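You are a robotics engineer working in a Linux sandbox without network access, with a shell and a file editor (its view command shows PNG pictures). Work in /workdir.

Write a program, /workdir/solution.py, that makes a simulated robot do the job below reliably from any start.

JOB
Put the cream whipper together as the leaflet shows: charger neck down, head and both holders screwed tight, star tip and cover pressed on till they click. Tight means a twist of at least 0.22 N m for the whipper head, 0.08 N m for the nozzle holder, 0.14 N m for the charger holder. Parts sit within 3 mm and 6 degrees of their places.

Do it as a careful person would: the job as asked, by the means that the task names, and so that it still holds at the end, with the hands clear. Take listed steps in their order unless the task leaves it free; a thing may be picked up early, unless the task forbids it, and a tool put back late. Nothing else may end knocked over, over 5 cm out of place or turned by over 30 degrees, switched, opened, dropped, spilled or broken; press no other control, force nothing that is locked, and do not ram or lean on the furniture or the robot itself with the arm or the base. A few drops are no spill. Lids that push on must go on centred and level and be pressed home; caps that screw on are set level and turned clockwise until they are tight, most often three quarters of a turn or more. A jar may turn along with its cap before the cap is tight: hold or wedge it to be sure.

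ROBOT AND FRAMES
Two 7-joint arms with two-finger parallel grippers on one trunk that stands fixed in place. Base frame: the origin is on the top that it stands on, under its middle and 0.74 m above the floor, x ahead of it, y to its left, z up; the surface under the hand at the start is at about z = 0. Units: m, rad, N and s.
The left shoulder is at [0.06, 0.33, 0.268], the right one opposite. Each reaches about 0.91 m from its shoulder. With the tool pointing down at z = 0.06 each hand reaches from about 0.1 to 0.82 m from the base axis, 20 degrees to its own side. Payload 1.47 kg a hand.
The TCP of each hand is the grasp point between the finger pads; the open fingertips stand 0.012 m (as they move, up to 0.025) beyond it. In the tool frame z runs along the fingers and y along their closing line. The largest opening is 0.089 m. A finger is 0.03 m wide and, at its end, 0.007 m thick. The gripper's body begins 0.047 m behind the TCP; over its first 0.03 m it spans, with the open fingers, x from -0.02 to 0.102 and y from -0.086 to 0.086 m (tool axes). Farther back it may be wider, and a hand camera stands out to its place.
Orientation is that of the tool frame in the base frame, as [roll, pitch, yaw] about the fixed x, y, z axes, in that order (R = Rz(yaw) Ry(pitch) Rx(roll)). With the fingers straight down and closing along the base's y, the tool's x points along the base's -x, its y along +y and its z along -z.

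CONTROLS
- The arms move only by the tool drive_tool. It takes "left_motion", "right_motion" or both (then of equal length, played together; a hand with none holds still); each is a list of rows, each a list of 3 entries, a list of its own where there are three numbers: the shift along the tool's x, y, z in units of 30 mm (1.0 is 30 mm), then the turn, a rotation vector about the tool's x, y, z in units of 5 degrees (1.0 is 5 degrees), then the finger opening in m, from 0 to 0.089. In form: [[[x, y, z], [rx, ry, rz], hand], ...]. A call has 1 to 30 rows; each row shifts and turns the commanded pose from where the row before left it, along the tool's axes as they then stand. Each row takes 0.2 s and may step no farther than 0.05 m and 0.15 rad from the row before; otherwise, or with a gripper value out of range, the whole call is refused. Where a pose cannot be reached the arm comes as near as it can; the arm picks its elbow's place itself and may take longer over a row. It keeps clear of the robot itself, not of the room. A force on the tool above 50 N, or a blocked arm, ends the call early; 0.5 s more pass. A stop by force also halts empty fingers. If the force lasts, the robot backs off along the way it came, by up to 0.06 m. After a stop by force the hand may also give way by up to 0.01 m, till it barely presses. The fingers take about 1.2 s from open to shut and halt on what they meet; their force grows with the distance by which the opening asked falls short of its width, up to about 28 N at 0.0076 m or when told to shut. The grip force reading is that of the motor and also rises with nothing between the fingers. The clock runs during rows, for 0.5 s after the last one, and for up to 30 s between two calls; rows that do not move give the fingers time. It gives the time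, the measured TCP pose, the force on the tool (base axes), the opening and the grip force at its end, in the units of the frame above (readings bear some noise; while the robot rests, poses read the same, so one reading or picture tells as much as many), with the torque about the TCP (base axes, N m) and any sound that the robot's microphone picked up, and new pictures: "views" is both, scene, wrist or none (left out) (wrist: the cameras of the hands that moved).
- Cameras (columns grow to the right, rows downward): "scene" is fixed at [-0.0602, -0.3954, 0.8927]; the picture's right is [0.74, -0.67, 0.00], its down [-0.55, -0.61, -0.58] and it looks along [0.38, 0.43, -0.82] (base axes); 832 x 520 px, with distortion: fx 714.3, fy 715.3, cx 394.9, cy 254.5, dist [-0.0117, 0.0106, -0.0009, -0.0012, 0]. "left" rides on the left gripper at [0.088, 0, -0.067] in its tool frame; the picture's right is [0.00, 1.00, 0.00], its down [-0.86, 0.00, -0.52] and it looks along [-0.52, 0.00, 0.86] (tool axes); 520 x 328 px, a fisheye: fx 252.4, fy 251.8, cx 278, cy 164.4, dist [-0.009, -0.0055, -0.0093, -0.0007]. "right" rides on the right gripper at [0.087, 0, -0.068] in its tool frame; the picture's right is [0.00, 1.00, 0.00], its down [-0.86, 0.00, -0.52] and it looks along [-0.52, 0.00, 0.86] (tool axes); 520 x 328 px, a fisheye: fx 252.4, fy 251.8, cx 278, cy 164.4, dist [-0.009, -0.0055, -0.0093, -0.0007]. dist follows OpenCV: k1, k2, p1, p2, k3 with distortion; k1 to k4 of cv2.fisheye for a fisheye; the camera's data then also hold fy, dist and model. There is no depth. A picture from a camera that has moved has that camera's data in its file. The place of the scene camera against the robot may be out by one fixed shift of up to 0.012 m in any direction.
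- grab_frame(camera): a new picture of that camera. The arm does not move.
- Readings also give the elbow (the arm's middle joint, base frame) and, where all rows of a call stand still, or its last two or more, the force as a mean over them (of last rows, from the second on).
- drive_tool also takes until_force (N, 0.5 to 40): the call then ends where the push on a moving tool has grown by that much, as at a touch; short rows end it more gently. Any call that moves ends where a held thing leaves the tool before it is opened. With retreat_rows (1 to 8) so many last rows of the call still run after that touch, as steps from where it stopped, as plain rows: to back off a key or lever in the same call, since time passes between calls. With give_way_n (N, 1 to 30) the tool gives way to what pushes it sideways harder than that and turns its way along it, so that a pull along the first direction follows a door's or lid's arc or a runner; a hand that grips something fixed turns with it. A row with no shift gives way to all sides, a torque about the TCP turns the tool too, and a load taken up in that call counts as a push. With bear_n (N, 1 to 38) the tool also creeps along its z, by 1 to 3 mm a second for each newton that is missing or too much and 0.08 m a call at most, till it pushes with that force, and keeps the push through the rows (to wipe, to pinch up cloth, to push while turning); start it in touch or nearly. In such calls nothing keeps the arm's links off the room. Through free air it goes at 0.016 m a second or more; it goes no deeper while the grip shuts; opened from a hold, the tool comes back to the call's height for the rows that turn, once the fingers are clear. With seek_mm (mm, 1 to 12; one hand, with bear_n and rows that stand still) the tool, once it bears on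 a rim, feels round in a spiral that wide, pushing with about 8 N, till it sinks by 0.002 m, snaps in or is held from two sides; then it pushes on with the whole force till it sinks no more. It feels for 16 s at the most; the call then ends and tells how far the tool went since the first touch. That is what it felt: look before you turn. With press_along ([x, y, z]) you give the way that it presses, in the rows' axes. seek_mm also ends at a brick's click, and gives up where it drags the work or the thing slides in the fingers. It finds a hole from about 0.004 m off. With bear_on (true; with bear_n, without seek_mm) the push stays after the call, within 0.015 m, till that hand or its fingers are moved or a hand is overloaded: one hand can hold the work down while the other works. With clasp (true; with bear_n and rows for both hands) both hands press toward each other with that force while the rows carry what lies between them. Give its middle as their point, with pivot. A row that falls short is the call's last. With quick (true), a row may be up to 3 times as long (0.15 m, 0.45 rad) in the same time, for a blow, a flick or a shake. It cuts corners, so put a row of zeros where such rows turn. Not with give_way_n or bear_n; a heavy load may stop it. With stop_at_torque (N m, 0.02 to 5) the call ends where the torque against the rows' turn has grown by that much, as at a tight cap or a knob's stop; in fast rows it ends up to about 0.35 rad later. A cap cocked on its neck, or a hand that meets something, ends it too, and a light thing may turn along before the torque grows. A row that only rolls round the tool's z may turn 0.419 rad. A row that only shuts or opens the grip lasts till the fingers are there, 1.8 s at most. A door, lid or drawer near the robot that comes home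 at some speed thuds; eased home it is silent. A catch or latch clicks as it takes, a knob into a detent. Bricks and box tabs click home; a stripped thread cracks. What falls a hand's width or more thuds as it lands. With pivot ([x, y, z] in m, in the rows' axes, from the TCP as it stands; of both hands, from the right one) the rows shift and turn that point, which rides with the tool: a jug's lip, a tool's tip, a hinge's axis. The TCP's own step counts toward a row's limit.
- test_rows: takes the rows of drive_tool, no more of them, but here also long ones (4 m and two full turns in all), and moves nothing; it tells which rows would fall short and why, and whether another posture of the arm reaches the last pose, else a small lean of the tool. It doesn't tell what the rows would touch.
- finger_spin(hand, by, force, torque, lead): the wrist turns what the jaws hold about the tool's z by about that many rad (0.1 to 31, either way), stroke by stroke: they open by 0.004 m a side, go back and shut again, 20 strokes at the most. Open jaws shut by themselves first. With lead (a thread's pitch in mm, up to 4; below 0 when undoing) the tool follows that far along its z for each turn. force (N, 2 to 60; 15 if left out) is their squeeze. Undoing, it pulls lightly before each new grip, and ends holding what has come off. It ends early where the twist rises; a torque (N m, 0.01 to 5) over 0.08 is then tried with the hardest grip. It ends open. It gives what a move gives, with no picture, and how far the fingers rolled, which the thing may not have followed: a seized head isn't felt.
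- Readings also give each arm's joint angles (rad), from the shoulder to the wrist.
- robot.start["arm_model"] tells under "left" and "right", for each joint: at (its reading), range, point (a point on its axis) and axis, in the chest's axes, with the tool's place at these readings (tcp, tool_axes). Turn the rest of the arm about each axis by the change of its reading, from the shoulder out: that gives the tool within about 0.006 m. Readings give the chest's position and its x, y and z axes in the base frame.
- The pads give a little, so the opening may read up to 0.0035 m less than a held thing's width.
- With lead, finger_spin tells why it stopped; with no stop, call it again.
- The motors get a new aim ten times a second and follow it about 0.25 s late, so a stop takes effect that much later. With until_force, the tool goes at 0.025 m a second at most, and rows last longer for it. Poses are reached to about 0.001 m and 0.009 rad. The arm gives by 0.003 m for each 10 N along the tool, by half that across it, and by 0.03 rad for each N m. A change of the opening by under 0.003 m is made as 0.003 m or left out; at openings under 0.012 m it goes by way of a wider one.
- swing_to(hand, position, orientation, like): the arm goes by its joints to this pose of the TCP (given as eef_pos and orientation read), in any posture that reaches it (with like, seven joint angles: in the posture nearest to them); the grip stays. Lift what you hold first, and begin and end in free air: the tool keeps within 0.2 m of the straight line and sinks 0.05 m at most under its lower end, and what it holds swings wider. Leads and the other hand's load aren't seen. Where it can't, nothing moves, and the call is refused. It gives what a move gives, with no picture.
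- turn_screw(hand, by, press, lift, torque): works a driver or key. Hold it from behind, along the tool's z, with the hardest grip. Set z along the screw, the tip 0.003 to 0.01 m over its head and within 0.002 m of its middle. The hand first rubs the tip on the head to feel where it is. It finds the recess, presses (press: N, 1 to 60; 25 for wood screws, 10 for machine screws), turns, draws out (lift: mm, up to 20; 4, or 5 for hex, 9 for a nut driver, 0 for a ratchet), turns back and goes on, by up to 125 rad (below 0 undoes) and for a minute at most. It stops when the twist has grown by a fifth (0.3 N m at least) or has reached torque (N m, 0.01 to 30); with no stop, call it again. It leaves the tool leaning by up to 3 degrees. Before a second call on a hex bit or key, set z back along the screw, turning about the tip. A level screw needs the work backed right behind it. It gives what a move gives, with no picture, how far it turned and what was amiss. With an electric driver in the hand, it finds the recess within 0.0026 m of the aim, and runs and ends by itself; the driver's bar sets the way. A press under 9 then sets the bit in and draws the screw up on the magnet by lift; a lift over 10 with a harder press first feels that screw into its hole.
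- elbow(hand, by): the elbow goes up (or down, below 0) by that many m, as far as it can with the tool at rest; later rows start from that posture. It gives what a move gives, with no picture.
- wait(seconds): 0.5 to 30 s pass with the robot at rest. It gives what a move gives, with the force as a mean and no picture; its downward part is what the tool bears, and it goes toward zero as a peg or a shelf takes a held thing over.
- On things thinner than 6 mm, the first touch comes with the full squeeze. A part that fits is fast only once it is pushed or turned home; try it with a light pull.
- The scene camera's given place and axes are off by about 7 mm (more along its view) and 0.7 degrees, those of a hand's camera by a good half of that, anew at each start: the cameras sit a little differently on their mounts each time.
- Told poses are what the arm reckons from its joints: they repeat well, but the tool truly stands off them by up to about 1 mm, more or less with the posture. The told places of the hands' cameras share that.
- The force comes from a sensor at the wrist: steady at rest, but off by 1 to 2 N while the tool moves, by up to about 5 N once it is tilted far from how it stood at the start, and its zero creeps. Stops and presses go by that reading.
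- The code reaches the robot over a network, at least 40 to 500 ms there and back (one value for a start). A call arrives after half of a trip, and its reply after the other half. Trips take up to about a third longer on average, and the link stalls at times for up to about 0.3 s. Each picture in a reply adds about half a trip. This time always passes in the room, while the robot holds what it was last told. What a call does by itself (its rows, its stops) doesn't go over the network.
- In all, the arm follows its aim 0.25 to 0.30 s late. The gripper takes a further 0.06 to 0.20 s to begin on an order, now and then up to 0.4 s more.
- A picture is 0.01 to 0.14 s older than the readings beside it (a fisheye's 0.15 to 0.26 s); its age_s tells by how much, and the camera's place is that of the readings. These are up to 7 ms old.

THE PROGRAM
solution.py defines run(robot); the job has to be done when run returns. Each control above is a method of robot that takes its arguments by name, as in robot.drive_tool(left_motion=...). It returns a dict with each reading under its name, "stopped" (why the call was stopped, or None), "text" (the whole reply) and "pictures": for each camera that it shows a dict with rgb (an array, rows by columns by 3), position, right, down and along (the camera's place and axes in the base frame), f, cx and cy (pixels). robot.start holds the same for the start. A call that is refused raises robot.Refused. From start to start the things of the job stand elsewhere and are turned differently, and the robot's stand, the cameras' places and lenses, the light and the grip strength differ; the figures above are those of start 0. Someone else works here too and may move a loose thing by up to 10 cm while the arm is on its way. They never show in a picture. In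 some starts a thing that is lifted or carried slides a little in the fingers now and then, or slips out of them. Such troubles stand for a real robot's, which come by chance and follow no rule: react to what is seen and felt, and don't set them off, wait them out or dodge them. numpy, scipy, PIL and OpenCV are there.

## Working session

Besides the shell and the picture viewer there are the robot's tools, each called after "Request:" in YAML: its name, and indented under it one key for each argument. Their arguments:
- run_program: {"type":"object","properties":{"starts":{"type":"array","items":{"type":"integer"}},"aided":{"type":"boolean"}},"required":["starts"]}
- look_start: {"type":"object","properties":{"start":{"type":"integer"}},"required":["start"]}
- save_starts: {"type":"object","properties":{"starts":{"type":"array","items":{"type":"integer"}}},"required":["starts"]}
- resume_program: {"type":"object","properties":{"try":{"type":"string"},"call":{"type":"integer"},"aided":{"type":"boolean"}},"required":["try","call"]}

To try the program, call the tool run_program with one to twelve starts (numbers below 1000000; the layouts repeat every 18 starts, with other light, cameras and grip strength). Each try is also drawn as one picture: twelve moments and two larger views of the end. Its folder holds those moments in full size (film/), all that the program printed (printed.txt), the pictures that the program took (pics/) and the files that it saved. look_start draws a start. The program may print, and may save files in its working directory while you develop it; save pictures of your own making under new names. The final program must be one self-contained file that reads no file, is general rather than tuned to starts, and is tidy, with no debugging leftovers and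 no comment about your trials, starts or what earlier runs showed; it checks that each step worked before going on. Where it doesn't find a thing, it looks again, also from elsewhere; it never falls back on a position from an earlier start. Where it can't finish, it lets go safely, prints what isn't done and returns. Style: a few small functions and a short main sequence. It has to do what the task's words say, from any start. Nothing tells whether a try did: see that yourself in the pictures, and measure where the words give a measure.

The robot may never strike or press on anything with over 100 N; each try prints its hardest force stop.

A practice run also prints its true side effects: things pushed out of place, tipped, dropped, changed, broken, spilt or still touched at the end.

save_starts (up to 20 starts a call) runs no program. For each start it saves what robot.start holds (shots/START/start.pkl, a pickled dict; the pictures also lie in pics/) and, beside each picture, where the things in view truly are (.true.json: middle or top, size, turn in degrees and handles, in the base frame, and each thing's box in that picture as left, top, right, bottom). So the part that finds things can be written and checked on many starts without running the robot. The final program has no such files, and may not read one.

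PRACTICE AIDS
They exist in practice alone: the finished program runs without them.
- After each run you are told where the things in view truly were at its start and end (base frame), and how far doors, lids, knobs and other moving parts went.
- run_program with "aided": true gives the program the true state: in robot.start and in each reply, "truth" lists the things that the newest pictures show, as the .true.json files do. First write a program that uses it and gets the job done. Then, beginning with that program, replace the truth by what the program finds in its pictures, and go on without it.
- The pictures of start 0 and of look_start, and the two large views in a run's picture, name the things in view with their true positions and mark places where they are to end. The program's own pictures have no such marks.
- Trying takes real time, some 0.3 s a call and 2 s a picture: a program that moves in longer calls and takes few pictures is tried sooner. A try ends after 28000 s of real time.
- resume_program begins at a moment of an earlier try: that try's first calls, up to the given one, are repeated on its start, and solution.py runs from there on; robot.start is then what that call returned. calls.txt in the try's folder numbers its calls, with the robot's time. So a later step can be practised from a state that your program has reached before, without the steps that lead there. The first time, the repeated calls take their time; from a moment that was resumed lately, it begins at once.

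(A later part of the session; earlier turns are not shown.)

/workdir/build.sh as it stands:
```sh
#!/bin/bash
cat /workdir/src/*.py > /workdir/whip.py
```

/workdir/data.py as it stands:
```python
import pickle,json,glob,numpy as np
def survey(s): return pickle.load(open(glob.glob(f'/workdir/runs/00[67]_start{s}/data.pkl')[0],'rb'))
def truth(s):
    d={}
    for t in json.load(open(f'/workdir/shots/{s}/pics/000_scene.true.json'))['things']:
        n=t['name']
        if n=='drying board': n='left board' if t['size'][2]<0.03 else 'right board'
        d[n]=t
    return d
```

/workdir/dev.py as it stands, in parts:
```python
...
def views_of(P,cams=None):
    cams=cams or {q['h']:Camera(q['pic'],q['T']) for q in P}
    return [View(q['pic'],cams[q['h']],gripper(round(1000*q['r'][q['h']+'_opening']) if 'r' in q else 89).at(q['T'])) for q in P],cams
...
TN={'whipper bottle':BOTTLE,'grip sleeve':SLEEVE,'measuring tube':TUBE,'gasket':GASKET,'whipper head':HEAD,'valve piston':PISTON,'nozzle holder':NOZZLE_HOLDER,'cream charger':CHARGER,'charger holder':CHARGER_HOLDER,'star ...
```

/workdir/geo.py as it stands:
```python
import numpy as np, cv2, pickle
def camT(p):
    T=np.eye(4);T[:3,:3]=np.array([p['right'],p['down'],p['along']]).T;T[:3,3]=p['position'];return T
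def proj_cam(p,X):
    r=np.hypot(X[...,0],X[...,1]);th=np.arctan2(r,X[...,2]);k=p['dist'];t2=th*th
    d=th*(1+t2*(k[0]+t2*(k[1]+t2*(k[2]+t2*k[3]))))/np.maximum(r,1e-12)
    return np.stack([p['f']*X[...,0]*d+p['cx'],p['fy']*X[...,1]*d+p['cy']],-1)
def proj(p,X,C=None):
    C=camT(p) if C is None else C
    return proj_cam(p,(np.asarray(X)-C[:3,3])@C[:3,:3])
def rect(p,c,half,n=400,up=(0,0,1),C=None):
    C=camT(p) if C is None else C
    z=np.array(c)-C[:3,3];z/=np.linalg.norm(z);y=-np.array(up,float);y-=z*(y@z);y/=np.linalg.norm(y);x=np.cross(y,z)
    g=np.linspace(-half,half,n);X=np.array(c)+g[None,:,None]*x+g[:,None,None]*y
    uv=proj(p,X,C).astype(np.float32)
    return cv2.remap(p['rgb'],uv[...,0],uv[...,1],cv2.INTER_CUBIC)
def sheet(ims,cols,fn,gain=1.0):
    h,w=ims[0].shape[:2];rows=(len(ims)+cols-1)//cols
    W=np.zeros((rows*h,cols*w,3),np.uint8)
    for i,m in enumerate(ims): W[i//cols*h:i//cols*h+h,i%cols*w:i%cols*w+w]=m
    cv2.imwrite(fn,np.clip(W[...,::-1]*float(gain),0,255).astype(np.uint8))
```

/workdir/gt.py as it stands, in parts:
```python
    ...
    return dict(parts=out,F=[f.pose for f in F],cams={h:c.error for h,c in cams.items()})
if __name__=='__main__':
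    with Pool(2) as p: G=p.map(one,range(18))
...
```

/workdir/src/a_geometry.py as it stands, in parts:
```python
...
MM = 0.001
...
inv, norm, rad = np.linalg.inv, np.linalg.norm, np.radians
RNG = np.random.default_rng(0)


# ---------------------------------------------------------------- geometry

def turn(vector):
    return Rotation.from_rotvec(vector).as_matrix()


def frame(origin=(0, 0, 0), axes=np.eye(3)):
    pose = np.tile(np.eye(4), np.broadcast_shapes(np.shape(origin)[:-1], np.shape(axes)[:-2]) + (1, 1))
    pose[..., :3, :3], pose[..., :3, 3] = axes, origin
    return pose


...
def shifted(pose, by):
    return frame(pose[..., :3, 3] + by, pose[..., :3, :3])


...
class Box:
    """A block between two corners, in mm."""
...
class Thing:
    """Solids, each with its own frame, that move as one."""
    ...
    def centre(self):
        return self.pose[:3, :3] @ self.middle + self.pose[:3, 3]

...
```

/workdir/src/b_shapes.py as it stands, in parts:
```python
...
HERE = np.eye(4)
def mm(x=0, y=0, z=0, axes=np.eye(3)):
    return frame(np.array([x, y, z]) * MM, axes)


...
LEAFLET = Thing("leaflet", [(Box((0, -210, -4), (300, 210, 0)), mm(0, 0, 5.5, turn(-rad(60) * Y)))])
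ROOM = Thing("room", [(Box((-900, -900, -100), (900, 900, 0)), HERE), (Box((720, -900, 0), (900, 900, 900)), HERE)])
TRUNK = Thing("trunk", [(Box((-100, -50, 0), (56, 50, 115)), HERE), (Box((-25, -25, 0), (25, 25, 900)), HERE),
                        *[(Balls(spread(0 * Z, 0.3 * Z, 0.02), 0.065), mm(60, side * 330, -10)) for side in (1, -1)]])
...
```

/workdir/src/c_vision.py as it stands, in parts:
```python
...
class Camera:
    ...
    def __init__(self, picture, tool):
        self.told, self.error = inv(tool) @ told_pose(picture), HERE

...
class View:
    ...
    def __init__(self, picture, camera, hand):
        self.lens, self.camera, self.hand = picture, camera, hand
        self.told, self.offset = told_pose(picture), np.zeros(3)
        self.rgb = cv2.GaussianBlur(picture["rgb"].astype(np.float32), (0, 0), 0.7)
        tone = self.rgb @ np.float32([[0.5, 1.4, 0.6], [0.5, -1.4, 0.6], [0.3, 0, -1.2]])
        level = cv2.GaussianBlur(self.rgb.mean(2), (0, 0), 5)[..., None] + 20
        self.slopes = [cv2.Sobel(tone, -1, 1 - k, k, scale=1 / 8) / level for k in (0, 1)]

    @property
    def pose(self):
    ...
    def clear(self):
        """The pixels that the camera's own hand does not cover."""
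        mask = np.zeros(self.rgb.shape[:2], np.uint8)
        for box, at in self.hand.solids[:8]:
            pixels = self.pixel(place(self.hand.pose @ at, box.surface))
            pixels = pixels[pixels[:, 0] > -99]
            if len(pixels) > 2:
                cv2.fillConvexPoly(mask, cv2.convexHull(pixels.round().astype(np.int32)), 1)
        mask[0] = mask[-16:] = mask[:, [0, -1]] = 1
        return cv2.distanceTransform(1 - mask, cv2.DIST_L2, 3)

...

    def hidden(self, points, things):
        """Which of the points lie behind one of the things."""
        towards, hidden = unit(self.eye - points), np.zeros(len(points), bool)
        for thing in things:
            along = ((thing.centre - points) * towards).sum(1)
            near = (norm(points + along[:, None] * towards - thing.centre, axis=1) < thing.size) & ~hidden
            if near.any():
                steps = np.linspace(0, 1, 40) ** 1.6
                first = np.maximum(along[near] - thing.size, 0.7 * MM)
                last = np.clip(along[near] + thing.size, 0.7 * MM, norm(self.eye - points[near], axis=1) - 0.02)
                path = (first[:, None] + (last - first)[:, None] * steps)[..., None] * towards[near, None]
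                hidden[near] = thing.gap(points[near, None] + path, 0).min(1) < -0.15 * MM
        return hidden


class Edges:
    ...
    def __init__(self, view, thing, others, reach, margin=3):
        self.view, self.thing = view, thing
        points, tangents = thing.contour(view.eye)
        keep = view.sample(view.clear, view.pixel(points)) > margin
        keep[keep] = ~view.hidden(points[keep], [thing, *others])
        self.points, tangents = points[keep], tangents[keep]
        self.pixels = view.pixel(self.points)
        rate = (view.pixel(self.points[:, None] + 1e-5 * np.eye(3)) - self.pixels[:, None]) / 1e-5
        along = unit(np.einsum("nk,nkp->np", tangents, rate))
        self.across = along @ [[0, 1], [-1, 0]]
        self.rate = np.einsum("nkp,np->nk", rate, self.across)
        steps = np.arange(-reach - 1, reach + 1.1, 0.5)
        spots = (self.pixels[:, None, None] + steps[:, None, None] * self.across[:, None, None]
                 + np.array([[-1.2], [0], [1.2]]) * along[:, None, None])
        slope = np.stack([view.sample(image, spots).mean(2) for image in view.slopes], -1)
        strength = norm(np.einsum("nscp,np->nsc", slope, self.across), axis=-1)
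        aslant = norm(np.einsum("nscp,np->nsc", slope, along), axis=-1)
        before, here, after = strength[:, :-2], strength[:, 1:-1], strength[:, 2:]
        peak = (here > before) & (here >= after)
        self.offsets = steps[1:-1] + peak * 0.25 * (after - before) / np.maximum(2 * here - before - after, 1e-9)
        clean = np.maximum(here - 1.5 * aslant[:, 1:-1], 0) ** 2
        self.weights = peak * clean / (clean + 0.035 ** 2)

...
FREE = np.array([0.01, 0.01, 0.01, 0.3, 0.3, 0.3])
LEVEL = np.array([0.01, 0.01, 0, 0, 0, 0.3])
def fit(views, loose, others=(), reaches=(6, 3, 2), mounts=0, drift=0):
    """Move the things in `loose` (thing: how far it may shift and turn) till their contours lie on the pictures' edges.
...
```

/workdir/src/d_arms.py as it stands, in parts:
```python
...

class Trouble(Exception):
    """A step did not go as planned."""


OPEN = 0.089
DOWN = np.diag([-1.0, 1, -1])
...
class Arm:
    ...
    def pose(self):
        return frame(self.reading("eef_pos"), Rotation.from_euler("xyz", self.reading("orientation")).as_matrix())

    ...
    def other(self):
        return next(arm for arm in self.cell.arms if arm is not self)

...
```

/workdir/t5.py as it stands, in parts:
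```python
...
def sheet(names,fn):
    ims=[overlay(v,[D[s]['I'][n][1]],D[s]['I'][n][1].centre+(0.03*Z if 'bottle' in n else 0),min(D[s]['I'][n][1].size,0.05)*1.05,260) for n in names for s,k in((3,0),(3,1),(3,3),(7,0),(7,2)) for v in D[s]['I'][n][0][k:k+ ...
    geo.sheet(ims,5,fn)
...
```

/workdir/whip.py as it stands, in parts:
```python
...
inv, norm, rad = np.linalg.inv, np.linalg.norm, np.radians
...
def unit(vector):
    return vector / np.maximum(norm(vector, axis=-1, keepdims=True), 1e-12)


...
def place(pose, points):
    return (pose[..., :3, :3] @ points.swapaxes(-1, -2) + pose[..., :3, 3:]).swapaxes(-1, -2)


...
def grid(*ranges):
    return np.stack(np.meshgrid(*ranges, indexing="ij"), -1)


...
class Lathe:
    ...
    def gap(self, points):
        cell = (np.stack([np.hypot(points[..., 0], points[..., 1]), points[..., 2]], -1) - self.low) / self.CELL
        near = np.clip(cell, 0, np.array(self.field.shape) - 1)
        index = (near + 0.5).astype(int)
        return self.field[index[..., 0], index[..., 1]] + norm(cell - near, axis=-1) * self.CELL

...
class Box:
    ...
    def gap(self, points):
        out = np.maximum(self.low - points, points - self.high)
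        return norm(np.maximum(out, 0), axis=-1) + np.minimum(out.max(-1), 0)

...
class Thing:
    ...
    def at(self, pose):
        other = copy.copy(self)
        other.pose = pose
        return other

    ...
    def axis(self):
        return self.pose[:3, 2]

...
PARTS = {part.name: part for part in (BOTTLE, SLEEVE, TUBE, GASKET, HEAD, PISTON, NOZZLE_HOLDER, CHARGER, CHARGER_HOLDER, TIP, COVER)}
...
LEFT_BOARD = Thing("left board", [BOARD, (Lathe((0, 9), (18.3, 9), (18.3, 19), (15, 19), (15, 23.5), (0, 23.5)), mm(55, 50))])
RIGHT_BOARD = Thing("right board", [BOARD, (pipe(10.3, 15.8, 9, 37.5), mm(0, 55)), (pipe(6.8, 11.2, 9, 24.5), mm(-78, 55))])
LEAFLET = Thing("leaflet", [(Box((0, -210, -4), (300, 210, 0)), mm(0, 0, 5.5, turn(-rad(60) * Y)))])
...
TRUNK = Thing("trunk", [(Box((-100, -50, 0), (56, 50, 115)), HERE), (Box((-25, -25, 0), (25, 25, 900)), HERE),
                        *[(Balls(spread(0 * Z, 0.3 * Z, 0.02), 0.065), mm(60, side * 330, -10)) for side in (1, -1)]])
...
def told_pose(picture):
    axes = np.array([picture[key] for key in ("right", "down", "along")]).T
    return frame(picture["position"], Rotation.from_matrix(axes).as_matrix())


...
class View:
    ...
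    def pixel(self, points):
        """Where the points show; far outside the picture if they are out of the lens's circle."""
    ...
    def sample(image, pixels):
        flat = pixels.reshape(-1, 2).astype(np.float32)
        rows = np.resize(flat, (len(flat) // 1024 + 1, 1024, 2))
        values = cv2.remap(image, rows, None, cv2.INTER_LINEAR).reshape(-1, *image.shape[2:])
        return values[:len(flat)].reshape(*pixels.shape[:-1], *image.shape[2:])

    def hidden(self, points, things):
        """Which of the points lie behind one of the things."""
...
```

View /workdir/v/a.png

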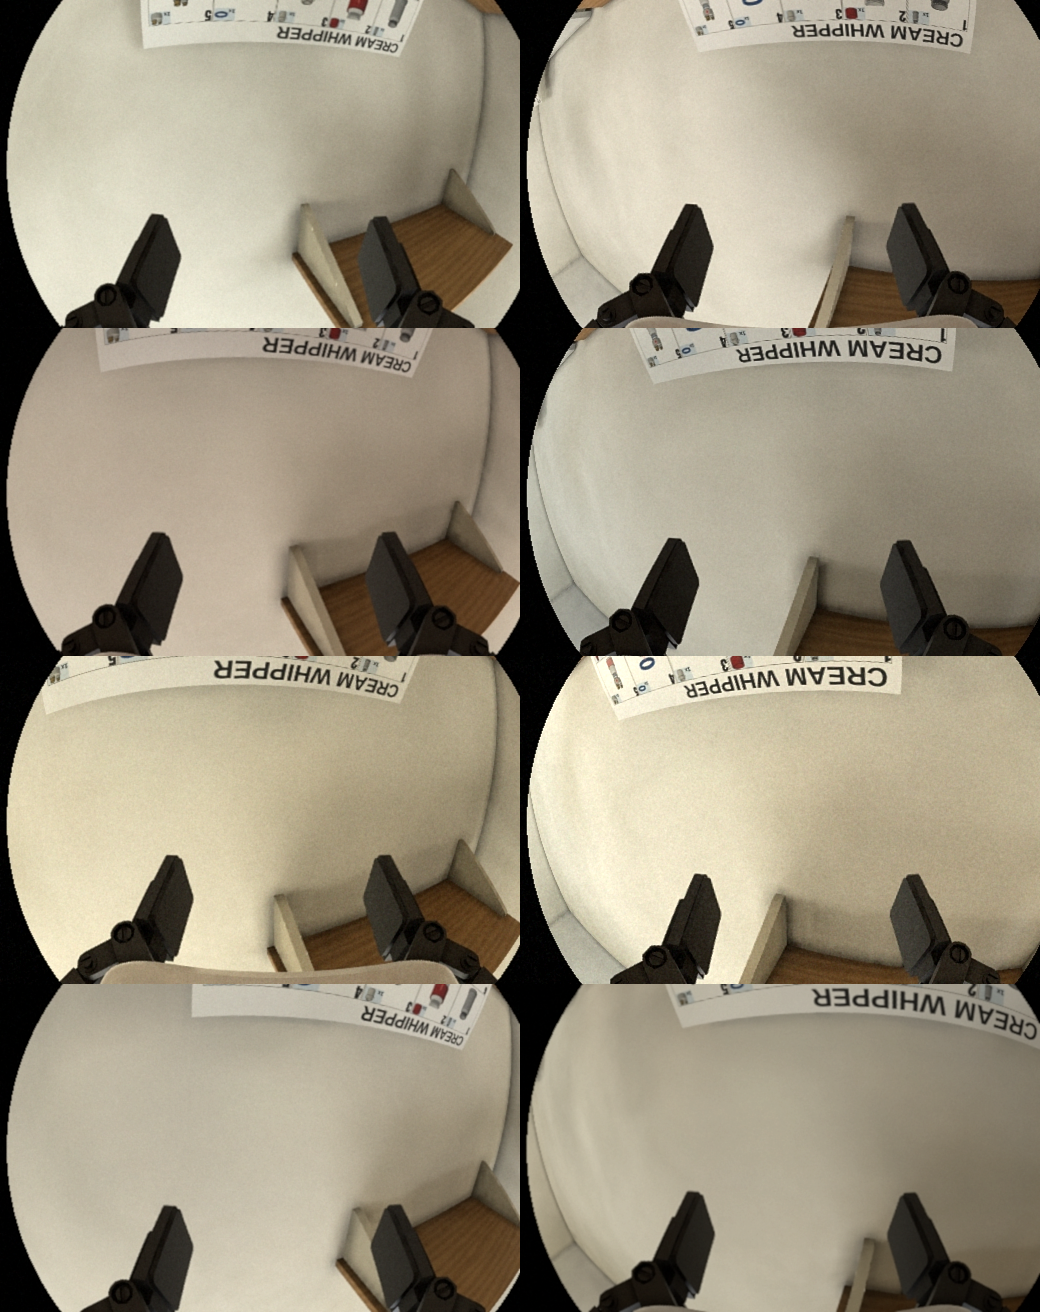

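```bash
cd /workdir; cat > t12.py <<'EOF'
from dev import *
def ray(p,u,v):
    d=np.array([(u-p['cx'])/p['f'],(v-p['cy'])/p['fy']]);r=norm(d);th=r
    for _ in range(9): th=r/np.polyval([*p['dist'][::-1],1],th**2)
    T=told_pose(p);return T[:3,3],T[:3,:3]@np.r_[np.sin(th)*d/r,np.cos(th)]
G=pickle.load(open('gt.pkl','rb'))
for row,(s,a,b,wallpts,front) in enumerate([(1,(305,206),(849,216),[(293,256),(452,170)],[(512,245),(358,318)]),(12,(296,546),(814,557),[(282,599),(457,502)],[(518,582)]),(3,(281,895),(780,895),[(269,947),(461,841)],[]),(9,(355,1209),(870,1239),[(336,1262),(484,1162)],[])]):
    P=pickle.load(open(f'runs/038_start{s}/data.pkl','rb'));Lf=G[s]['F'][2];y0=row*328
    (o1,d1),(o2,d2)=ray(P[0]['pic'],a[0],a[1]-y0),ray(P[1]['pic'],b[0]-520,b[1]-y0)
    t=np.linalg.lstsq(np.c_[d1,-d2],o2-o1,rcond=None)[0];p=o1+t[0]*d1
    W=[o+d*(p[0]-o[0])/d[0] for o,d in [ray(P[0]['pic'],u,v-y0) for u,v in wallpts]]
    Fr=[o+d*(W[0][2]-o[2])/d[2] for o,d in [ray(P[0]['pic'],u,v-y0) for u,v in front]]
    print(s,'leaflet',Lf[:3,3],'bracket low',p,'rel',p-Lf[:3,3],'wall pts',W,'front',Fr)
EOF
python t12.py
```

```text
1 leaflet [0.53 0.03 0.  ] bracket low [0.75 0.08 0.58] rel [0.22 0.05 0.58] wall pts [array([0.75, 0.06, 0.71]), array([0.75, 0.64, 0.58])] front [array([0.43, 0.67, 0.71]), array([0.53, 0.1 , 0.71])]
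12 leaflet [ 0.47 -0.01  0.  ] bracket low [0.69 0.03 0.56] rel [0.22 0.05 0.56] wall pts [array([0.69, 0.01, 0.69]), array([0.69, 0.57, 0.56])] front [array([0.39, 0.6 , 0.69])]
3 leaflet [ 0.43 -0.07  0.  ] bracket low [ 0.65 -0.01  0.57] rel [0.22 0.06 0.56] wall pts [array([ 0.65, -0.03,  0.69]), array([0.65, 0.53, 0.57])] front []
9 leaflet [0.43 0.09 0.  ] bracket low [0.65 0.14 0.58] rel [0.22 0.05 0.57] wall pts [array([0.65, 0.11, 0.71]), array([0.65, 0.72, 0.58])] front []
```

```bash
cd /workdir; cat > col.py <<'EOF'
from dev import *
G=pickle.load(open('gt.pkl','rb'))
def scene(s):
    V,cams=views_of(survey(s))
    for h,c in cams.items(): c.error=G[s]['cams'][h]
    F=[f.at(p) for f,p in zip((LEFT_BOARD,RIGHT_BOARD,LEAFLET),G[s]['F'])]
    return V,F,{m.name:m.at(G[s]['parts'][m.name]) for m in TN.values()}
def feat(rgb):
    l=np.log(rgb+6);return np.stack([l[...,0]-l[...,1],l[...,2]-l[...,1],l.mean(-1)],-1)
if __name__=='__main__':
    S={}
    for s in range(18):
        V,F,P=scene(s);allt=F+list(P.values())
        g=grid(np.arange(0.08,0.56,0.012),np.arange(-0.4,0.46,0.012),[0.0005]).reshape(-1,3)
        onb=np.min([b.gap(g) for b in F[:2]],0);tb=g[onb>0.01];bd=g[onb<-0.0002]+0.009*Z
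        for v in V:
            f=feat(v.rgb)
            def take(p,m=4):
                p=p[v.sample(v.clear,v.pixel(p))>m];p=p[~v.hidden(p,allt)];return v.sample(f,v.pixel(p))
            b=take(bd);t=take(tb)
            if len(b)<20: continue
            ref=np.median(b,0)
            S.setdefault('board',[]).append(b[::4]-ref);S.setdefault('table',[]).append(t[::6]-ref)
            for n,p in P.items():
                pts=place(p.pose,p.surface);d=unit(v.eye-pts);pts=pts[(p.gap(pts+d*0.002)>0.0011)]
                if len(pts): S.setdefault(n,[]).append(take(pts)[::max(1,len(pts)//40)]-ref)
    S={k:np.vstack(v) for k,v in S.items()};pickle.dump(S,open('col.pkl','wb'))
    ims=[]
    for k,v in S.items():
        print(k,len(v),np.median(v,0),(np.percentile(v,84,0)-np.percentile(v,16,0))/2)
        for a,b,r in((0,1,[[-0.7,1.5],[-1.0,1.2]]),(2,1,[[-1.8,0.8],[-1.0,1.2]])):
            H=np.histogram2d(v[:,a],v[:,b],160,r)[0].T[::-1];im=cv2.applyColorMap((255*(H/H.max())**0.4).astype(np.uint8),cv2.COLORMAP_JET)[...,::-1].copy()
            cx=int(-r[0][0]/(r[0][1]-r[0][0])*160);cy=160-int(-r[1][0]/(r[1][1]-r[1][0])*160);cv2.drawMarker(im,(cx,cy),(255,255,255),0,8);cv2.putText(im,k+' '+'rbl'[a],(2,12),0,0.4,(255,255,255));ims.append(im)
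    geo.sheet(ims,8,'v/a.png')
EOF
OMP_NUM_THREADS=1 python col.py
```

```text
board 31803 [ 0. -0. -0.] [0.01 0.02 0.11]
table 49101 [ 0.15 -0.13 -0.42] [0.02 0.06 0.16]
bottle 4892 [-0.01  0.11 -0.49] [0.1  0.14 0.36]
sleeve 8064 [ 0.88  0.01 -1.19] [0.29 0.08 0.56]
measuring tube 6278 [-0.07  0.16 -0.07] [0.02 0.04 0.27]
gasket 6315 [-0.35  0.56 -0.64] [0.14 0.13 0.12]
head 6559 [ 0.    0.01 -0.49] [0.08 0.19 0.36]
piston 2938 [ 0.1  -0.67 -0.42] [0.03 0.24 0.28]
nozzle holder 8747 [-0.05  0.12 -0.06] [0.04 0.07 0.24]
charger 6626 [ 0.38  0.21 -0.44] [0.09 0.13 0.25]
charger holder 5526 [-0.06  0.17 -1.06] [0.04 0.08 0.25]
star tip 6668 [ 0.85  0.03 -0.86] [0.31 0.07 0.27]
cover 8118 [-0.07  0.16  0.07] [0.03 0.04 0.28]
```

View /workdir/v/a.png

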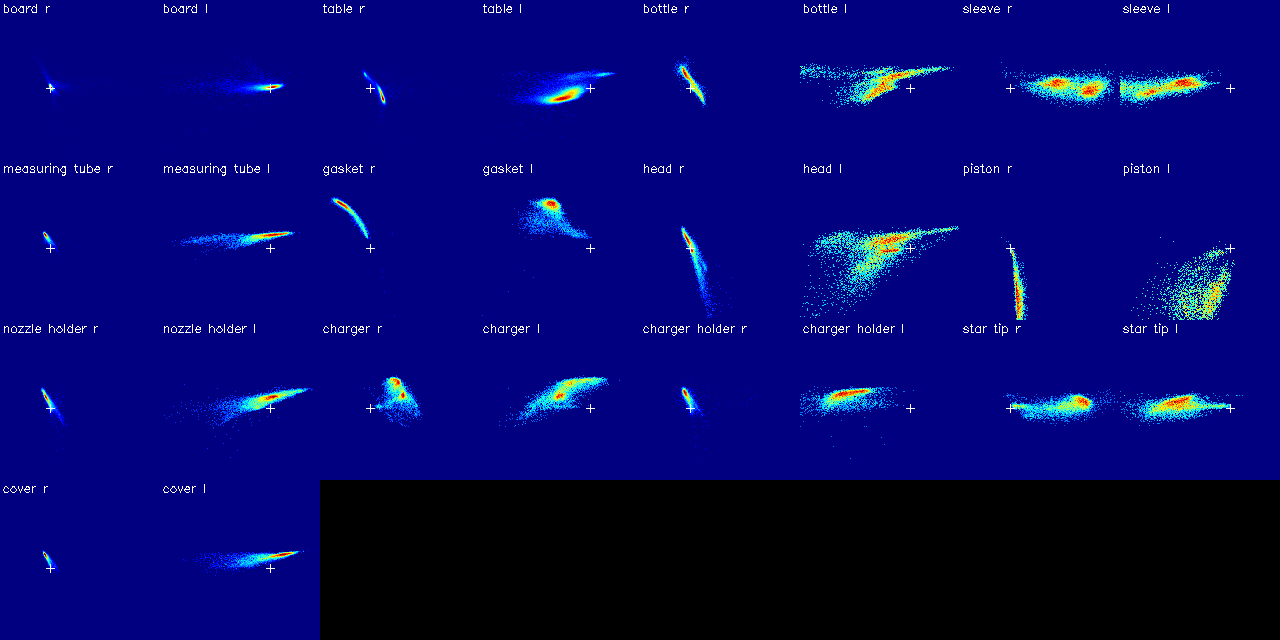

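```bash
cd /workdir; python - <<'EOF'
import re
s=open('src/b_shapes.py').read()
s=s.replace('''ROOM = Thing("room", [(Box((-900, -900, -100), (900, 900, 0)), HERE), (Box((720, -900, 0), (900, 900, 900)), HERE)])
''','''WALL = Thing("wall and shelf", [(Box((205, -900, 0), (400, 900, 900)), HERE), (Box((60, 0, 550), (220, 700, 900)), HERE),
                                (Box((-80, 0, 660), (220, 700, 900)), HERE)])
TABLE = Thing("table", [(Box((-900, -900, -100), (900, 900, 0)), HERE)])
''')
open('src/b_shapes.py','w').write(s)
s=open('src/c_vision.py').read()
s=s.replace("self.told, self.error = inv(tool) @ told_pose(picture), HERE","self.told, self.error, self.tint = inv(tool) @ told_pose(picture), HERE, np.zeros(3)")
s=s.replace('''        self.rgb = cv2.GaussianBlur(picture["rgb"].astype(np.float32), (0, 0), 0.7)
        tone = self.rgb @ np.float32([[0.5, 1.4, 0.6], [0.5, -1.4, 0.6], [0.3, 0, -1.2]])
        level = cv2.GaussianBlur(self.rgb.mean(2), (0, 0), 5)[..., None] + 20
        self.slopes = [cv2.Sobel(tone, -1, 1 - k, k, scale=1 / 8) / level for k in (0, 1)]
''','''        rgb = cv2.GaussianBlur(picture["rgb"].astype(np.float32), (0, 0), 0.7)
        tone = rgb @ np.float32([[0.5, 1.4, 0.6], [0.5, -1.4, 0.6], [0.3, 0, -1.2]])
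        level = cv2.GaussianBlur(rgb.mean(2), (0, 0), 5)[..., None] + 20
        self.slopes = [cv2.Sobel(tone, -1, 1 - k, k, scale=1 / 8) / level for k in (0, 1)]
        self.hues = np.log(rgb + 6) @ np.float32([[1, 0, 1 / 3], [-1, -1, 1 / 3], [0, 1, 1 / 3]])
''').replace("self.rgb.shape[:2]","self.hues.shape[:2]")
s=s.replace('''    def hidden(self, points, things):''','''    def shows(self, points, margin=3):
        return self.sample(self.clear, self.pixel(points)) > margin

    def likeness(self, colour):
        """For each pixel, from 0 to 1, how well it goes with the colour."""
        mean, leeway = np.float32(colour)
        return np.exp(-0.5 * (((self.hues - np.float32(self.camera.tint) - mean) / leeway) ** 2).sum(2))

    def hidden(self, points, things):''').replace("keep = view.sample(view.clear, view.pixel(points)) > margin","keep = view.shows(points, margin)")
open('src/c_vision.py','w').write(s)
EOF
sed -i 's/\bROOM\b/TABLE/g' src/d_arms.py src/f_handling.py
cat > src/cc_search.py <<'EOF'


# ---------------------------------------------------------------- finding things

CELL = 4 * MM
FLOOR = grid(np.arange(0.02, 0.62, CELL), np.arange(-0.52, 0.58, CELL), [0])[:, :, 0]
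LAYERS = np.arange(2.5, 60, 5) * MM

# Mean and leeway of redness, blueness and lightness, against the wood of the boards.
RED, BLUE = ((0.9, 0.03, -1), (0.3, 0.12, 1)), ((-0.4, 0.6, -0.6), (0.18, 0.2, 1))
BRASS, PINK = ((0.1, -0.75, -0.4), (0.1, 0.28, 1)), ((0.38, 0.22, -0.4), (0.13, 0.14, 1))
BLACK, WHITE = ((-0.06, 0.17, -1.1), (0.07, 0.1, 0.3)), ((-0.07, 0.17, 0), (0.05, 0.07, 0.4))
STEEL = ((-0.07, 0.17, -0.4), (0.05, 0.07, 1))
COLOURS = {"sleeve": RED, "gasket": BLUE, "charger": PINK, "piston": BRASS, "star tip": RED, "charger holder": BLACK,
           "bottle": STEEL, "head": STEEL, "measuring tube": WHITE, "cover": WHITE, "nozzle holder": STEEL}


def find_pale(paleness, inner, outer):
    """Where on the floor's map a pale rectangle stands out best against a larger one around it; both are (x, y) corners in mm."""
    cells, best = grid(*[np.arange(-60, 61) * CELL] * 2, [0])[:, :, 0], (-np.inf, HERE)
    for axes in turn(rad(np.arange(-21, 22, 1.5))[:, None] * Z):
        inside, around = [Box((*low, -1), (*high, 1)).gap(cells @ axes) < 0 for low, high in (inner, outer)]
        around &= ~inside
        inside &= ndimage.binary_dilation(around, iterations=4)
        score = cv2.filter2D(paleness, -1, inside / inside.sum() - around / around.sum())
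        best = max(best, (score.max(), frame(FLOOR.reshape(-1, 3)[score.argmax()], axes)), key=lambda pair: pair[0])
    return best[1]


def find_furniture(views):
    """The two boards and the leaflet. Their edges also set the cameras right, and the boards' wood gives their tint."""
    floor = FLOOR + 7 * MM * Z
    maps = np.array([np.where(view.shows(floor), view.sample(view.hues, view.pixel(floor)) @ [-1, 1, 0], np.nan) for view in views])
    cameras = {view.camera: [other.camera is view.camera for other in views] for view in views}
    for own in cameras.values():
        maps[own] -= np.nanpercentile(maps[own], 25)
    paleness = np.ma.median(np.ma.masked_invalid(maps), 0).filled(0)
    leaflet = LEAFLET.at(find_pale(np.minimum(paleness, 0.5) * (paleness > 0.36), ((0, -210), (16, 210)), ((-16, -226), (16, 226))))
    paleness, poses = np.minimum(paleness, 0.28) * (place(inv(leaflet.pose), FLOOR)[..., 0] < 0), []
    for _ in range(2):
        poses.append(find_pale(paleness, ((-135, -100), (135, 100)), ((-151, -116), (151, 116))))
        paleness = paleness * (RIGHT_BOARD.at(poses[-1]).gap(FLOOR) > 0.01)
    right, left = sorted(poses, key=lambda pose: pose[1, 3])
    loose = {LEFT_BOARD.at(left): LEVEL, RIGHT_BOARD.at(right): LEVEL, leaflet: FREE}
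    if min(fit(views, loose, reaches=(14, 8, 4, 3, 2), mounts=1)) < 0.3:
        raise Trouble("the boards and the leaflet were not made out")
    wood = np.vstack([place(board.pose, grid(np.arange(-120, 121, 8), np.arange(-88, 89, 8), [9]).reshape(-1, 3) * MM)
                      for board in list(loose)[:2]])
    for camera, own in cameras.items():
        camera.tint = np.median(np.vstack([view.sample(view.hues, view.pixel(wood[view.shows(wood)]))
                                           for view in itertools.compress(views, own)]), 0)
    return list(loose)


def ground_at(boards, points):
    """The height of the table or board under the points."""
    level = points * [1, 1, 0] + 5 * MM * Z
    return 9 * MM * np.any([board.gap(level, MM) < 0 for board in boards], 0)


def settled(part, boards):
    """The part leant and lowered as it would come to rest, with its middle where it is."""
    leans = turn(grid(*[rad(np.arange(-24, 25, 3))] * 2, [0]).reshape(-1, 3))
    outline = (place(part.pose, part.surface) - part.centre)[::len(part.surface) // 300 + 1] @ leans.swapaxes(1, 2)
    heights = (ground_at(boards, outline + part.centre) - outline[..., 2]).max(1)
    best = (heights + 0.02 * (1 - leans[:, 2, 2])).argmin()
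    return part.at(frame([*part.centre[:2], heights[best]], leans[best]) @ frame(-part.centre) @ part.pose)


def lies(part):
    """The ways a part can rest on the table with its middle over the origin: standing, on its head, or lying."""
    yaws = rad(np.arange(0, 360, 15))
    standing = [(0, yaw) for yaw in yaws] if len(part.solids) > 1 else [(0, 0)]
    things = [part.at(frame(axes=turn(yaw * Z) @ turn(tilt * Y))) for tilt, yaw in standing + [(np.pi, 0)] + [(np.pi / 2, yaw) for yaw in yaws]]
    return [thing.at(shifted(thing.pose, -np.r_[thing.centre[:2], place(thing.pose, thing.surface)[:, 2].min()])) for thing in things]


def votes(views, colour, boards, others):
    """For each cell over the floor, the share of the pictures that show the colour there."""
    cells = FLOOR[:, :, None] + (ndimage.maximum_filter(ground_at(boards, FLOOR), 3)[..., None] + LAYERS)[..., None] * Z
    total, count = np.zeros((2, *cells.shape[:3]), np.float32)
    for view in views:
        near = view.shows(FLOOR + 0.03 * Z, 0) & (norm(FLOOR - view.eye, axis=2) < 0.55)
        pixels = view.pixel(cells[near])
        counts = (view.sample(view.clear, pixels) > 2) * view.sample(view.uncovered(others), pixels)
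        total[near] += counts * view.sample(view.likeness(colour), pixels)
        count[near] += counts
    return total / (count + 1)


def search(views, part, boards, others, places=4):
    """Poses of the part that go best with its colour in the pictures."""
    share = np.sqrt(votes(views, COLOURS[part.name], boards, others)) ** 3
    cells = grid(*[np.arange(-19, 20) * CELL] * 2, LAYERS)
    body, scores, ways = part.solids[0][0], [], lies(part)
    for way in ways:
        local = place(inv(way.pose), cells.reshape(-1, 3)).reshape(cells.shape)
        beyond = np.maximum(np.hypot(local[..., 0], local[..., 1]) - body.radius, np.abs(local[..., 2] - body.height / 2) - body.height / 2)
        inside, around = way.gap(cells) < 1.5 * MM, (beyond > 5 * MM) & (beyond < 12 * MM) & (way.gap(cells) > 5 * MM)
        kernel = np.float32(inside / inside.sum() - around / around.sum())
        scores.append(sum(cv2.filter2D(share[..., k], -1, kernel[..., k]) for k in range(len(LAYERS)) if kernel[..., k].any()))
    scores = np.array(scores)
    scores[:, np.min([other.gap(FLOOR + 0.016 * Z) for other in others], 0) < 2 * MM] = -1
    return ways, scores
EOF
python - <<'EOF'
s=open('/workdir/src/c_vision.py').read()
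s=s.replace('''    def hidden(self, points, things):''','''    def uncovered(self, things):
        """1 for the pixels that show none of the things, and 0 for the others."""
        mask = np.ones(self.hues.shape[:2], np.float32)
        for solid, at in [(solid, thing.pose @ at) for thing in things for solid, at in thing.solids]:
            pixels = self.pixel(place(at, solid.surface))
            pixels = pixels[pixels[:, 0] > -99]
            if len(pixels) > 2:
                cv2.fillConvexPoly(mask, cv2.convexHull(pixels.round().astype(np.int32)), 0)
        return mask

    def hidden(self, points, things):''')
open('/workdir/src/c_vision.py','w').write(s)
s=open('/workdir/src/d_arms.py').read()
s=s.replace('''class Trouble(Exception):
    """A step did not go as planned."""


''','')
open('/workdir/src/d_arms.py','w').write(s)
s=open('/workdir/src/a_geometry.py').read()
s=s.replace('''RNG = np.random.default_rng(0)

''','''RNG = np.random.default_rng(0)


class Trouble(Exception):
    """A step did not go as planned."""

''')
open('/workdir/src/a_geometry.py','w').write(s)
EOF
./build.sh; cat > t13.py <<'EOF'
from col import *
from multiprocessing import Pool
def one(s):
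    V,cams=views_of(survey(s));t=time.time();F=find_furniture(V)
    out=f'{s} {time.time()-t:.1f}s '+' '.join(str((f.pose-g)[:2,3]*1e3) for f,g in zip(F,G[s]['F']))+' '.join(str((c.error-G[s]['cams'][h])[:3,3]*1e3)+str(c.tint) for h,c in cams.items())
    return out,dict(F=[f.pose for f in F],cams={h:(c.error,c.tint) for h,c in cams.items()})
if __name__=='__main__':
    with Pool(2) as p: R=p.map(one,range(18))
    for o,_ in R: print(o)
    pickle.dump([r for _,r in R],open('furn.pkl','wb'))
EOF
OMP_NUM_THREADS=1 python t13.py
```

```text
0 1.3s [-0. -0.] [-0.01 -0.  ] [-0.02 -0.04][-0.03 -0.02  0.01][ 0.13 -0.3   4.87] [ 0.04 -0.22 -0.04][ 0.15 -0.29  4.89]
1 1.3s [-0.  0.] [0. 0.] [-0. -0.][-0.03  0.    0.  ][ 0.09 -0.26  4.76] [-0.02 -0.    0.01][ 0.12 -0.26  4.73]
2 1.3s [0. 0.] [-0. -0.] [-0.12 -0.01][ 0.   -0.02  0.  ][ 0.09 -0.22  4.64] [-0.05 -0.04 -0.02][ 0.09 -0.23  4.71]
3 1.3s [-0.  0.] [ 0. -0.] [-0.03 -0.  ][-0.02  0.01  0.02][ 0.12 -0.31  4.78] [ 0.11 -0.01 -0.01][ 0.11 -0.29  4.9 ]
4 1.3s [-0. -0.] [-0.    0.01] [ 0. -0.][0.02 0.02 0.01][ 0.16 -0.29  4.8 ] [ 0.04 -0.    0.01][ 0.12 -0.24  4.88]
5 1.3s [-0.  0.] [ 0. -0.] [-0.02  0.01][-0.01 -0.01 -0.  ][ 0.12 -0.29  4.62] [-0.03 -0.    0.01][ 0.11 -0.27  4.61]
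6 1.3s [0. 0.] [0. 0.] [ 0.02 -0.02][ 0.02 -0.01 -0.  ][ 0.11 -0.27  4.78] [ 0.02 -0.04 -0.02][ 0.11 -0.24  4.81]
7 1.3s [ 0. -0.] [-0.  0.] [-0.11  0.02][-0.   -0.02 -0.01][ 0.08 -0.23  4.71] [0.02 0.   0.01][ 0.19 -0.29  4.8 ]
8 1.3s [-0.   -0.01] [-0.   -0.01] [ 0.02 -0.06][0.   0.02 0.02][ 0.1  -0.26  4.76] [ 0.03 -0.04  0.03][ 0.07 -0.22  4.82]
9 1.2s [0.01 0.01] [-0.  0.] [-0.02  0.02][ 0.03  0.01 -0.03][ 0.1  -0.25  4.75] [-0.02  0.    0.03][ 0.11 -0.27  4.69]
10 1.3s [-0.01  0.  ] [ 0. -0.] [-0.01  0.02][ 0.05 -0.04 -0.01][ 0.13 -0.27  4.81] [ 0.    0.03 -0.  ][ 0.11 -0.25  4.79]
11 1.3s [-0. -0.] [-0.  0.] [0.01 0.  ][ 0.02 -0.   -0.  ][ 0.11 -0.26  4.84] [-0.01  0.01  0.01][ 0.12 -0.27  4.88]
12 1.3s [0.01 0.  ] [ 0. -0.] [-0.02 -0.03][-0.03  0.    0.01][ 0.15 -0.26  4.67] [-0.05 -0.05 -0.02][ 0.11 -0.25  4.73]
13 1.3s [-0.  0.] [0. 0.] [-0.01  0.01][ 0.03  0.01 -0.  ][ 0.08 -0.19  5.  ] [0.05 0.03 0.02][ 0.06 -0.17  5.06]
14 1.3s [0.01 0.  ] [-0.01  0.  ] [ 0.   -0.01][-0.05  0.05  0.02][ 0.1  -0.28  4.63] [ 0.03 -0.07 -0.01][ 0.11 -0.28  4.77]
15 1.3s [0.01 0.01] [-0.    0.01] [-0.01 -0.01][-0.    0.01  0.01][ 0.16 -0.29  4.8 ] [ 0.02 -0.08 -0.03][ 0.14 -0.3   4.72]
16 1.3s [0.   0.01] [0.   0.01] [-0.01 -0.01][-0.02  0.    0.01][ 0.11 -0.27  4.96] [-0.05 -0.14 -0.07][ 0.1  -0.21  5.02]
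17 1.3s [-0.  0.] [0. 0.] [0.01 0.01][-0.   -0.01 -0.01][ 0.1  -0.26  4.8 ] [-0.05  0.04  0.02][ 0.08 -0.24  4.74]
```

```bash
cd /workdir; python - <<'EOF'
s=open('src/cc_search.py').read()
i=s.index('def search(')
s=s[:i]+'''def guesses(views, part, boards, others, places=3, ways_each=4):
    """Poses of the part that go best with its colour in the pictures, each with how well it does."""
    share = votes(views, COLOURS[part.name], boards, others) ** 1.5
    cells = grid(*[np.arange(-19, 20) * CELL] * 2, LAYERS)
    body, scores, ways = part.solids[0][0], [], lies(part)
    for way in ways:
        local, gaps = place(inv(way.pose), cells), way.gap(cells)
        beyond = np.maximum(norm(local[..., :2], axis=-1) - body.radius, np.abs(local[..., 2] - body.height / 2) - body.height / 2)
        inside, around = gaps < 1.5 * MM, (np.minimum(beyond, gaps) > 5 * MM) & (beyond < 12 * MM)
        kernel = np.float32(inside / inside.sum() - around / around.sum())
        scores.append(sum(cv2.filter2D(share[..., k], -1, kernel[..., k]) for k in range(len(LAYERS)) if kernel[..., k].any()))
    scores = np.where(np.min([other.gap(FLOOR + 0.016 * Z) for other in others], 0) > 2 * MM, scores, 0)
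    first = scores.max()
    for _ in range(places):
        near = norm(FLOOR - FLOOR.reshape(-1, 3)[scores.max(0).argmax()], axis=2) < 0.6 * part.size
        best, spots = scores[:, near].max(1), FLOOR[near][scores[:, near].argmax(1)]
        if best.max() > 0.4 * first:
            for k in {0, *np.argsort(-best)[:ways_each]}:
                yield best[k], settled(part.at(shifted(ways[k].pose, spots[k])), boards)
        scores[:, ndimage.binary_dilation(near, iterations=4)] = 0


def flipped(part):
    """The part turned end for end."""
    return part.at(part.pose @ frame(part.middle, turn(np.pi * Y)) @ frame(-part.middle))


def nearest_views(views, thing, count=7):
    views = [view for view in views if view.shows(thing.centre, 8)]
    return sorted(views, key=lambda view: norm(view.eye - thing.centre))[:count]


def refined(views, part, boards, others):
    """The part fitted to the pictures' edges, at rest, and how well it matches."""
    part, views = part.at(part.pose), nearest_views(views, part)
    if not views:
        return 0, part
    fit(views, {part: FREE * [1, 1, 0.2, 0.4, 0.4, 1]}, others, reaches=(5, 3))
    part = settled(part, boards)
    return fit(views, {part: FREE * [0.3, 0.3, 0.05, 0.1, 0.1, 0.5]}, others, reaches=(2, 2))[0], part
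'''
open('src/cc_search.py','w').write(s)
EOF
./build.sh; cat > t14.py <<'EOF'
from col import *
from multiprocessing import Pool
import sys
FU=pickle.load(open('furn.pkl','rb'))
def load(s):
    V,F,P=scene(s)
    for v,q in zip(V,survey(s)): v.camera.tint=FU[s]['cams'][q['h']][1]
    return V,F,P
def err(a,b):
    e=np.degrees(np.arccos(np.clip(a.axis@b.axis,-1,1)))
    if a.name=='head': e=np.degrees(Rotation.from_matrix(a.pose[:3,:3].T@b.pose[:3,:3]).magnitude())
    if a.name in('sleeve','gasket'): e=min(e,180-e)
    return norm(a.centre-b.centre)*1e3,e
def one(s):
    V,F,P=load(s);others=[F[2],TRUNK];out=[]
    for n in COLOURS:
        t=time.time();g=list(guesses(V,PARTS[n],F[:2],others));t1=time.time()-t
        r=[(c,*refined(V,p,F[:2],others+F[:2])) for c,p in g]
        r=[(c,m,*err(p,P[n])) for c,m,p in r];r.sort(key=lambda x:-x[1])
        out.append((s,n,t1,time.time()-t,r));others.append(P[n])
    return out
if __name__=='__main__':
    with Pool(2) as p: R=sum(p.map(one,[int(a) for a in sys.argv[1:]]),[])
    for s,n,t1,t,r in R: print(s,n[:12].ljust(12),'%.1f %.1f'%(t1,t),len(r),' | '.join('c%.2f m%.2f %.0fmm %.0f°'%x for x in r[:5]))
EOF
OMP_NUM_THREADS=1 python t14.py 0 1 5 14
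```

```text
multiprocessing.pool.RemoteTraceback: 
"""
Traceback (most recent call last):
  File "/workdir/t14.py", line 18, in one
    r=[(c,*refined(V,p,F[:2],others+F[:2])) for c,p in g]
           ~~~~~~~^^^^^^^^^^^^^^^^^^^^^^^^
  File "/workdir/whip.py", line 588, in refined
    part, views = part.at(part.pose), nearest_views(views, part)
                                      ~~~~~~~~~~~~~^^^^^^^^^^^^^
  File "/workdir/whip.py", line 582, in nearest_views
    views = [view for view in views if view.shows(thing.centre, 8)]
                                       ~~~~~~~~~~^^^^^^^^^^^^^^^^^
  File "/workdir/whip.py", line 349, in shows
    return self.sample(self.clear, self.pixel(points)) > margin
           ~~~~~~~~~~~^^^^^^^^^^^^^^^^^^^^^^^^^^^^^^^^
  File "/workdir/whip.py", line 346, in sample
    return values[:len(flat)].reshape(*pixels.shape[:-1], *image.shape[2:])
           ~~~~~~~~~~~~~~~~~~~~~~~~~~^^^^^^^^^^^^^^^^^^^^^^^^^^^^^^^^^^^^^^
TypeError: reshape() takes exactly 1 argument (0 given)
"""

The above exception was the direct cause of the following exception:

Traceback (most recent call last):
  File "/workdir/t14.py", line 23, in <module>
    with Pool(2) as p: R=sum(p.map(one,[int(a) for a in sys.argv[1:]]),[])
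                             ~~~~~^^^^^^^^^^^^^^^^^^^^^^^^^^^^^^^^^^^^
TypeError: reshape() takes exactly 1 argument (0 given)
```

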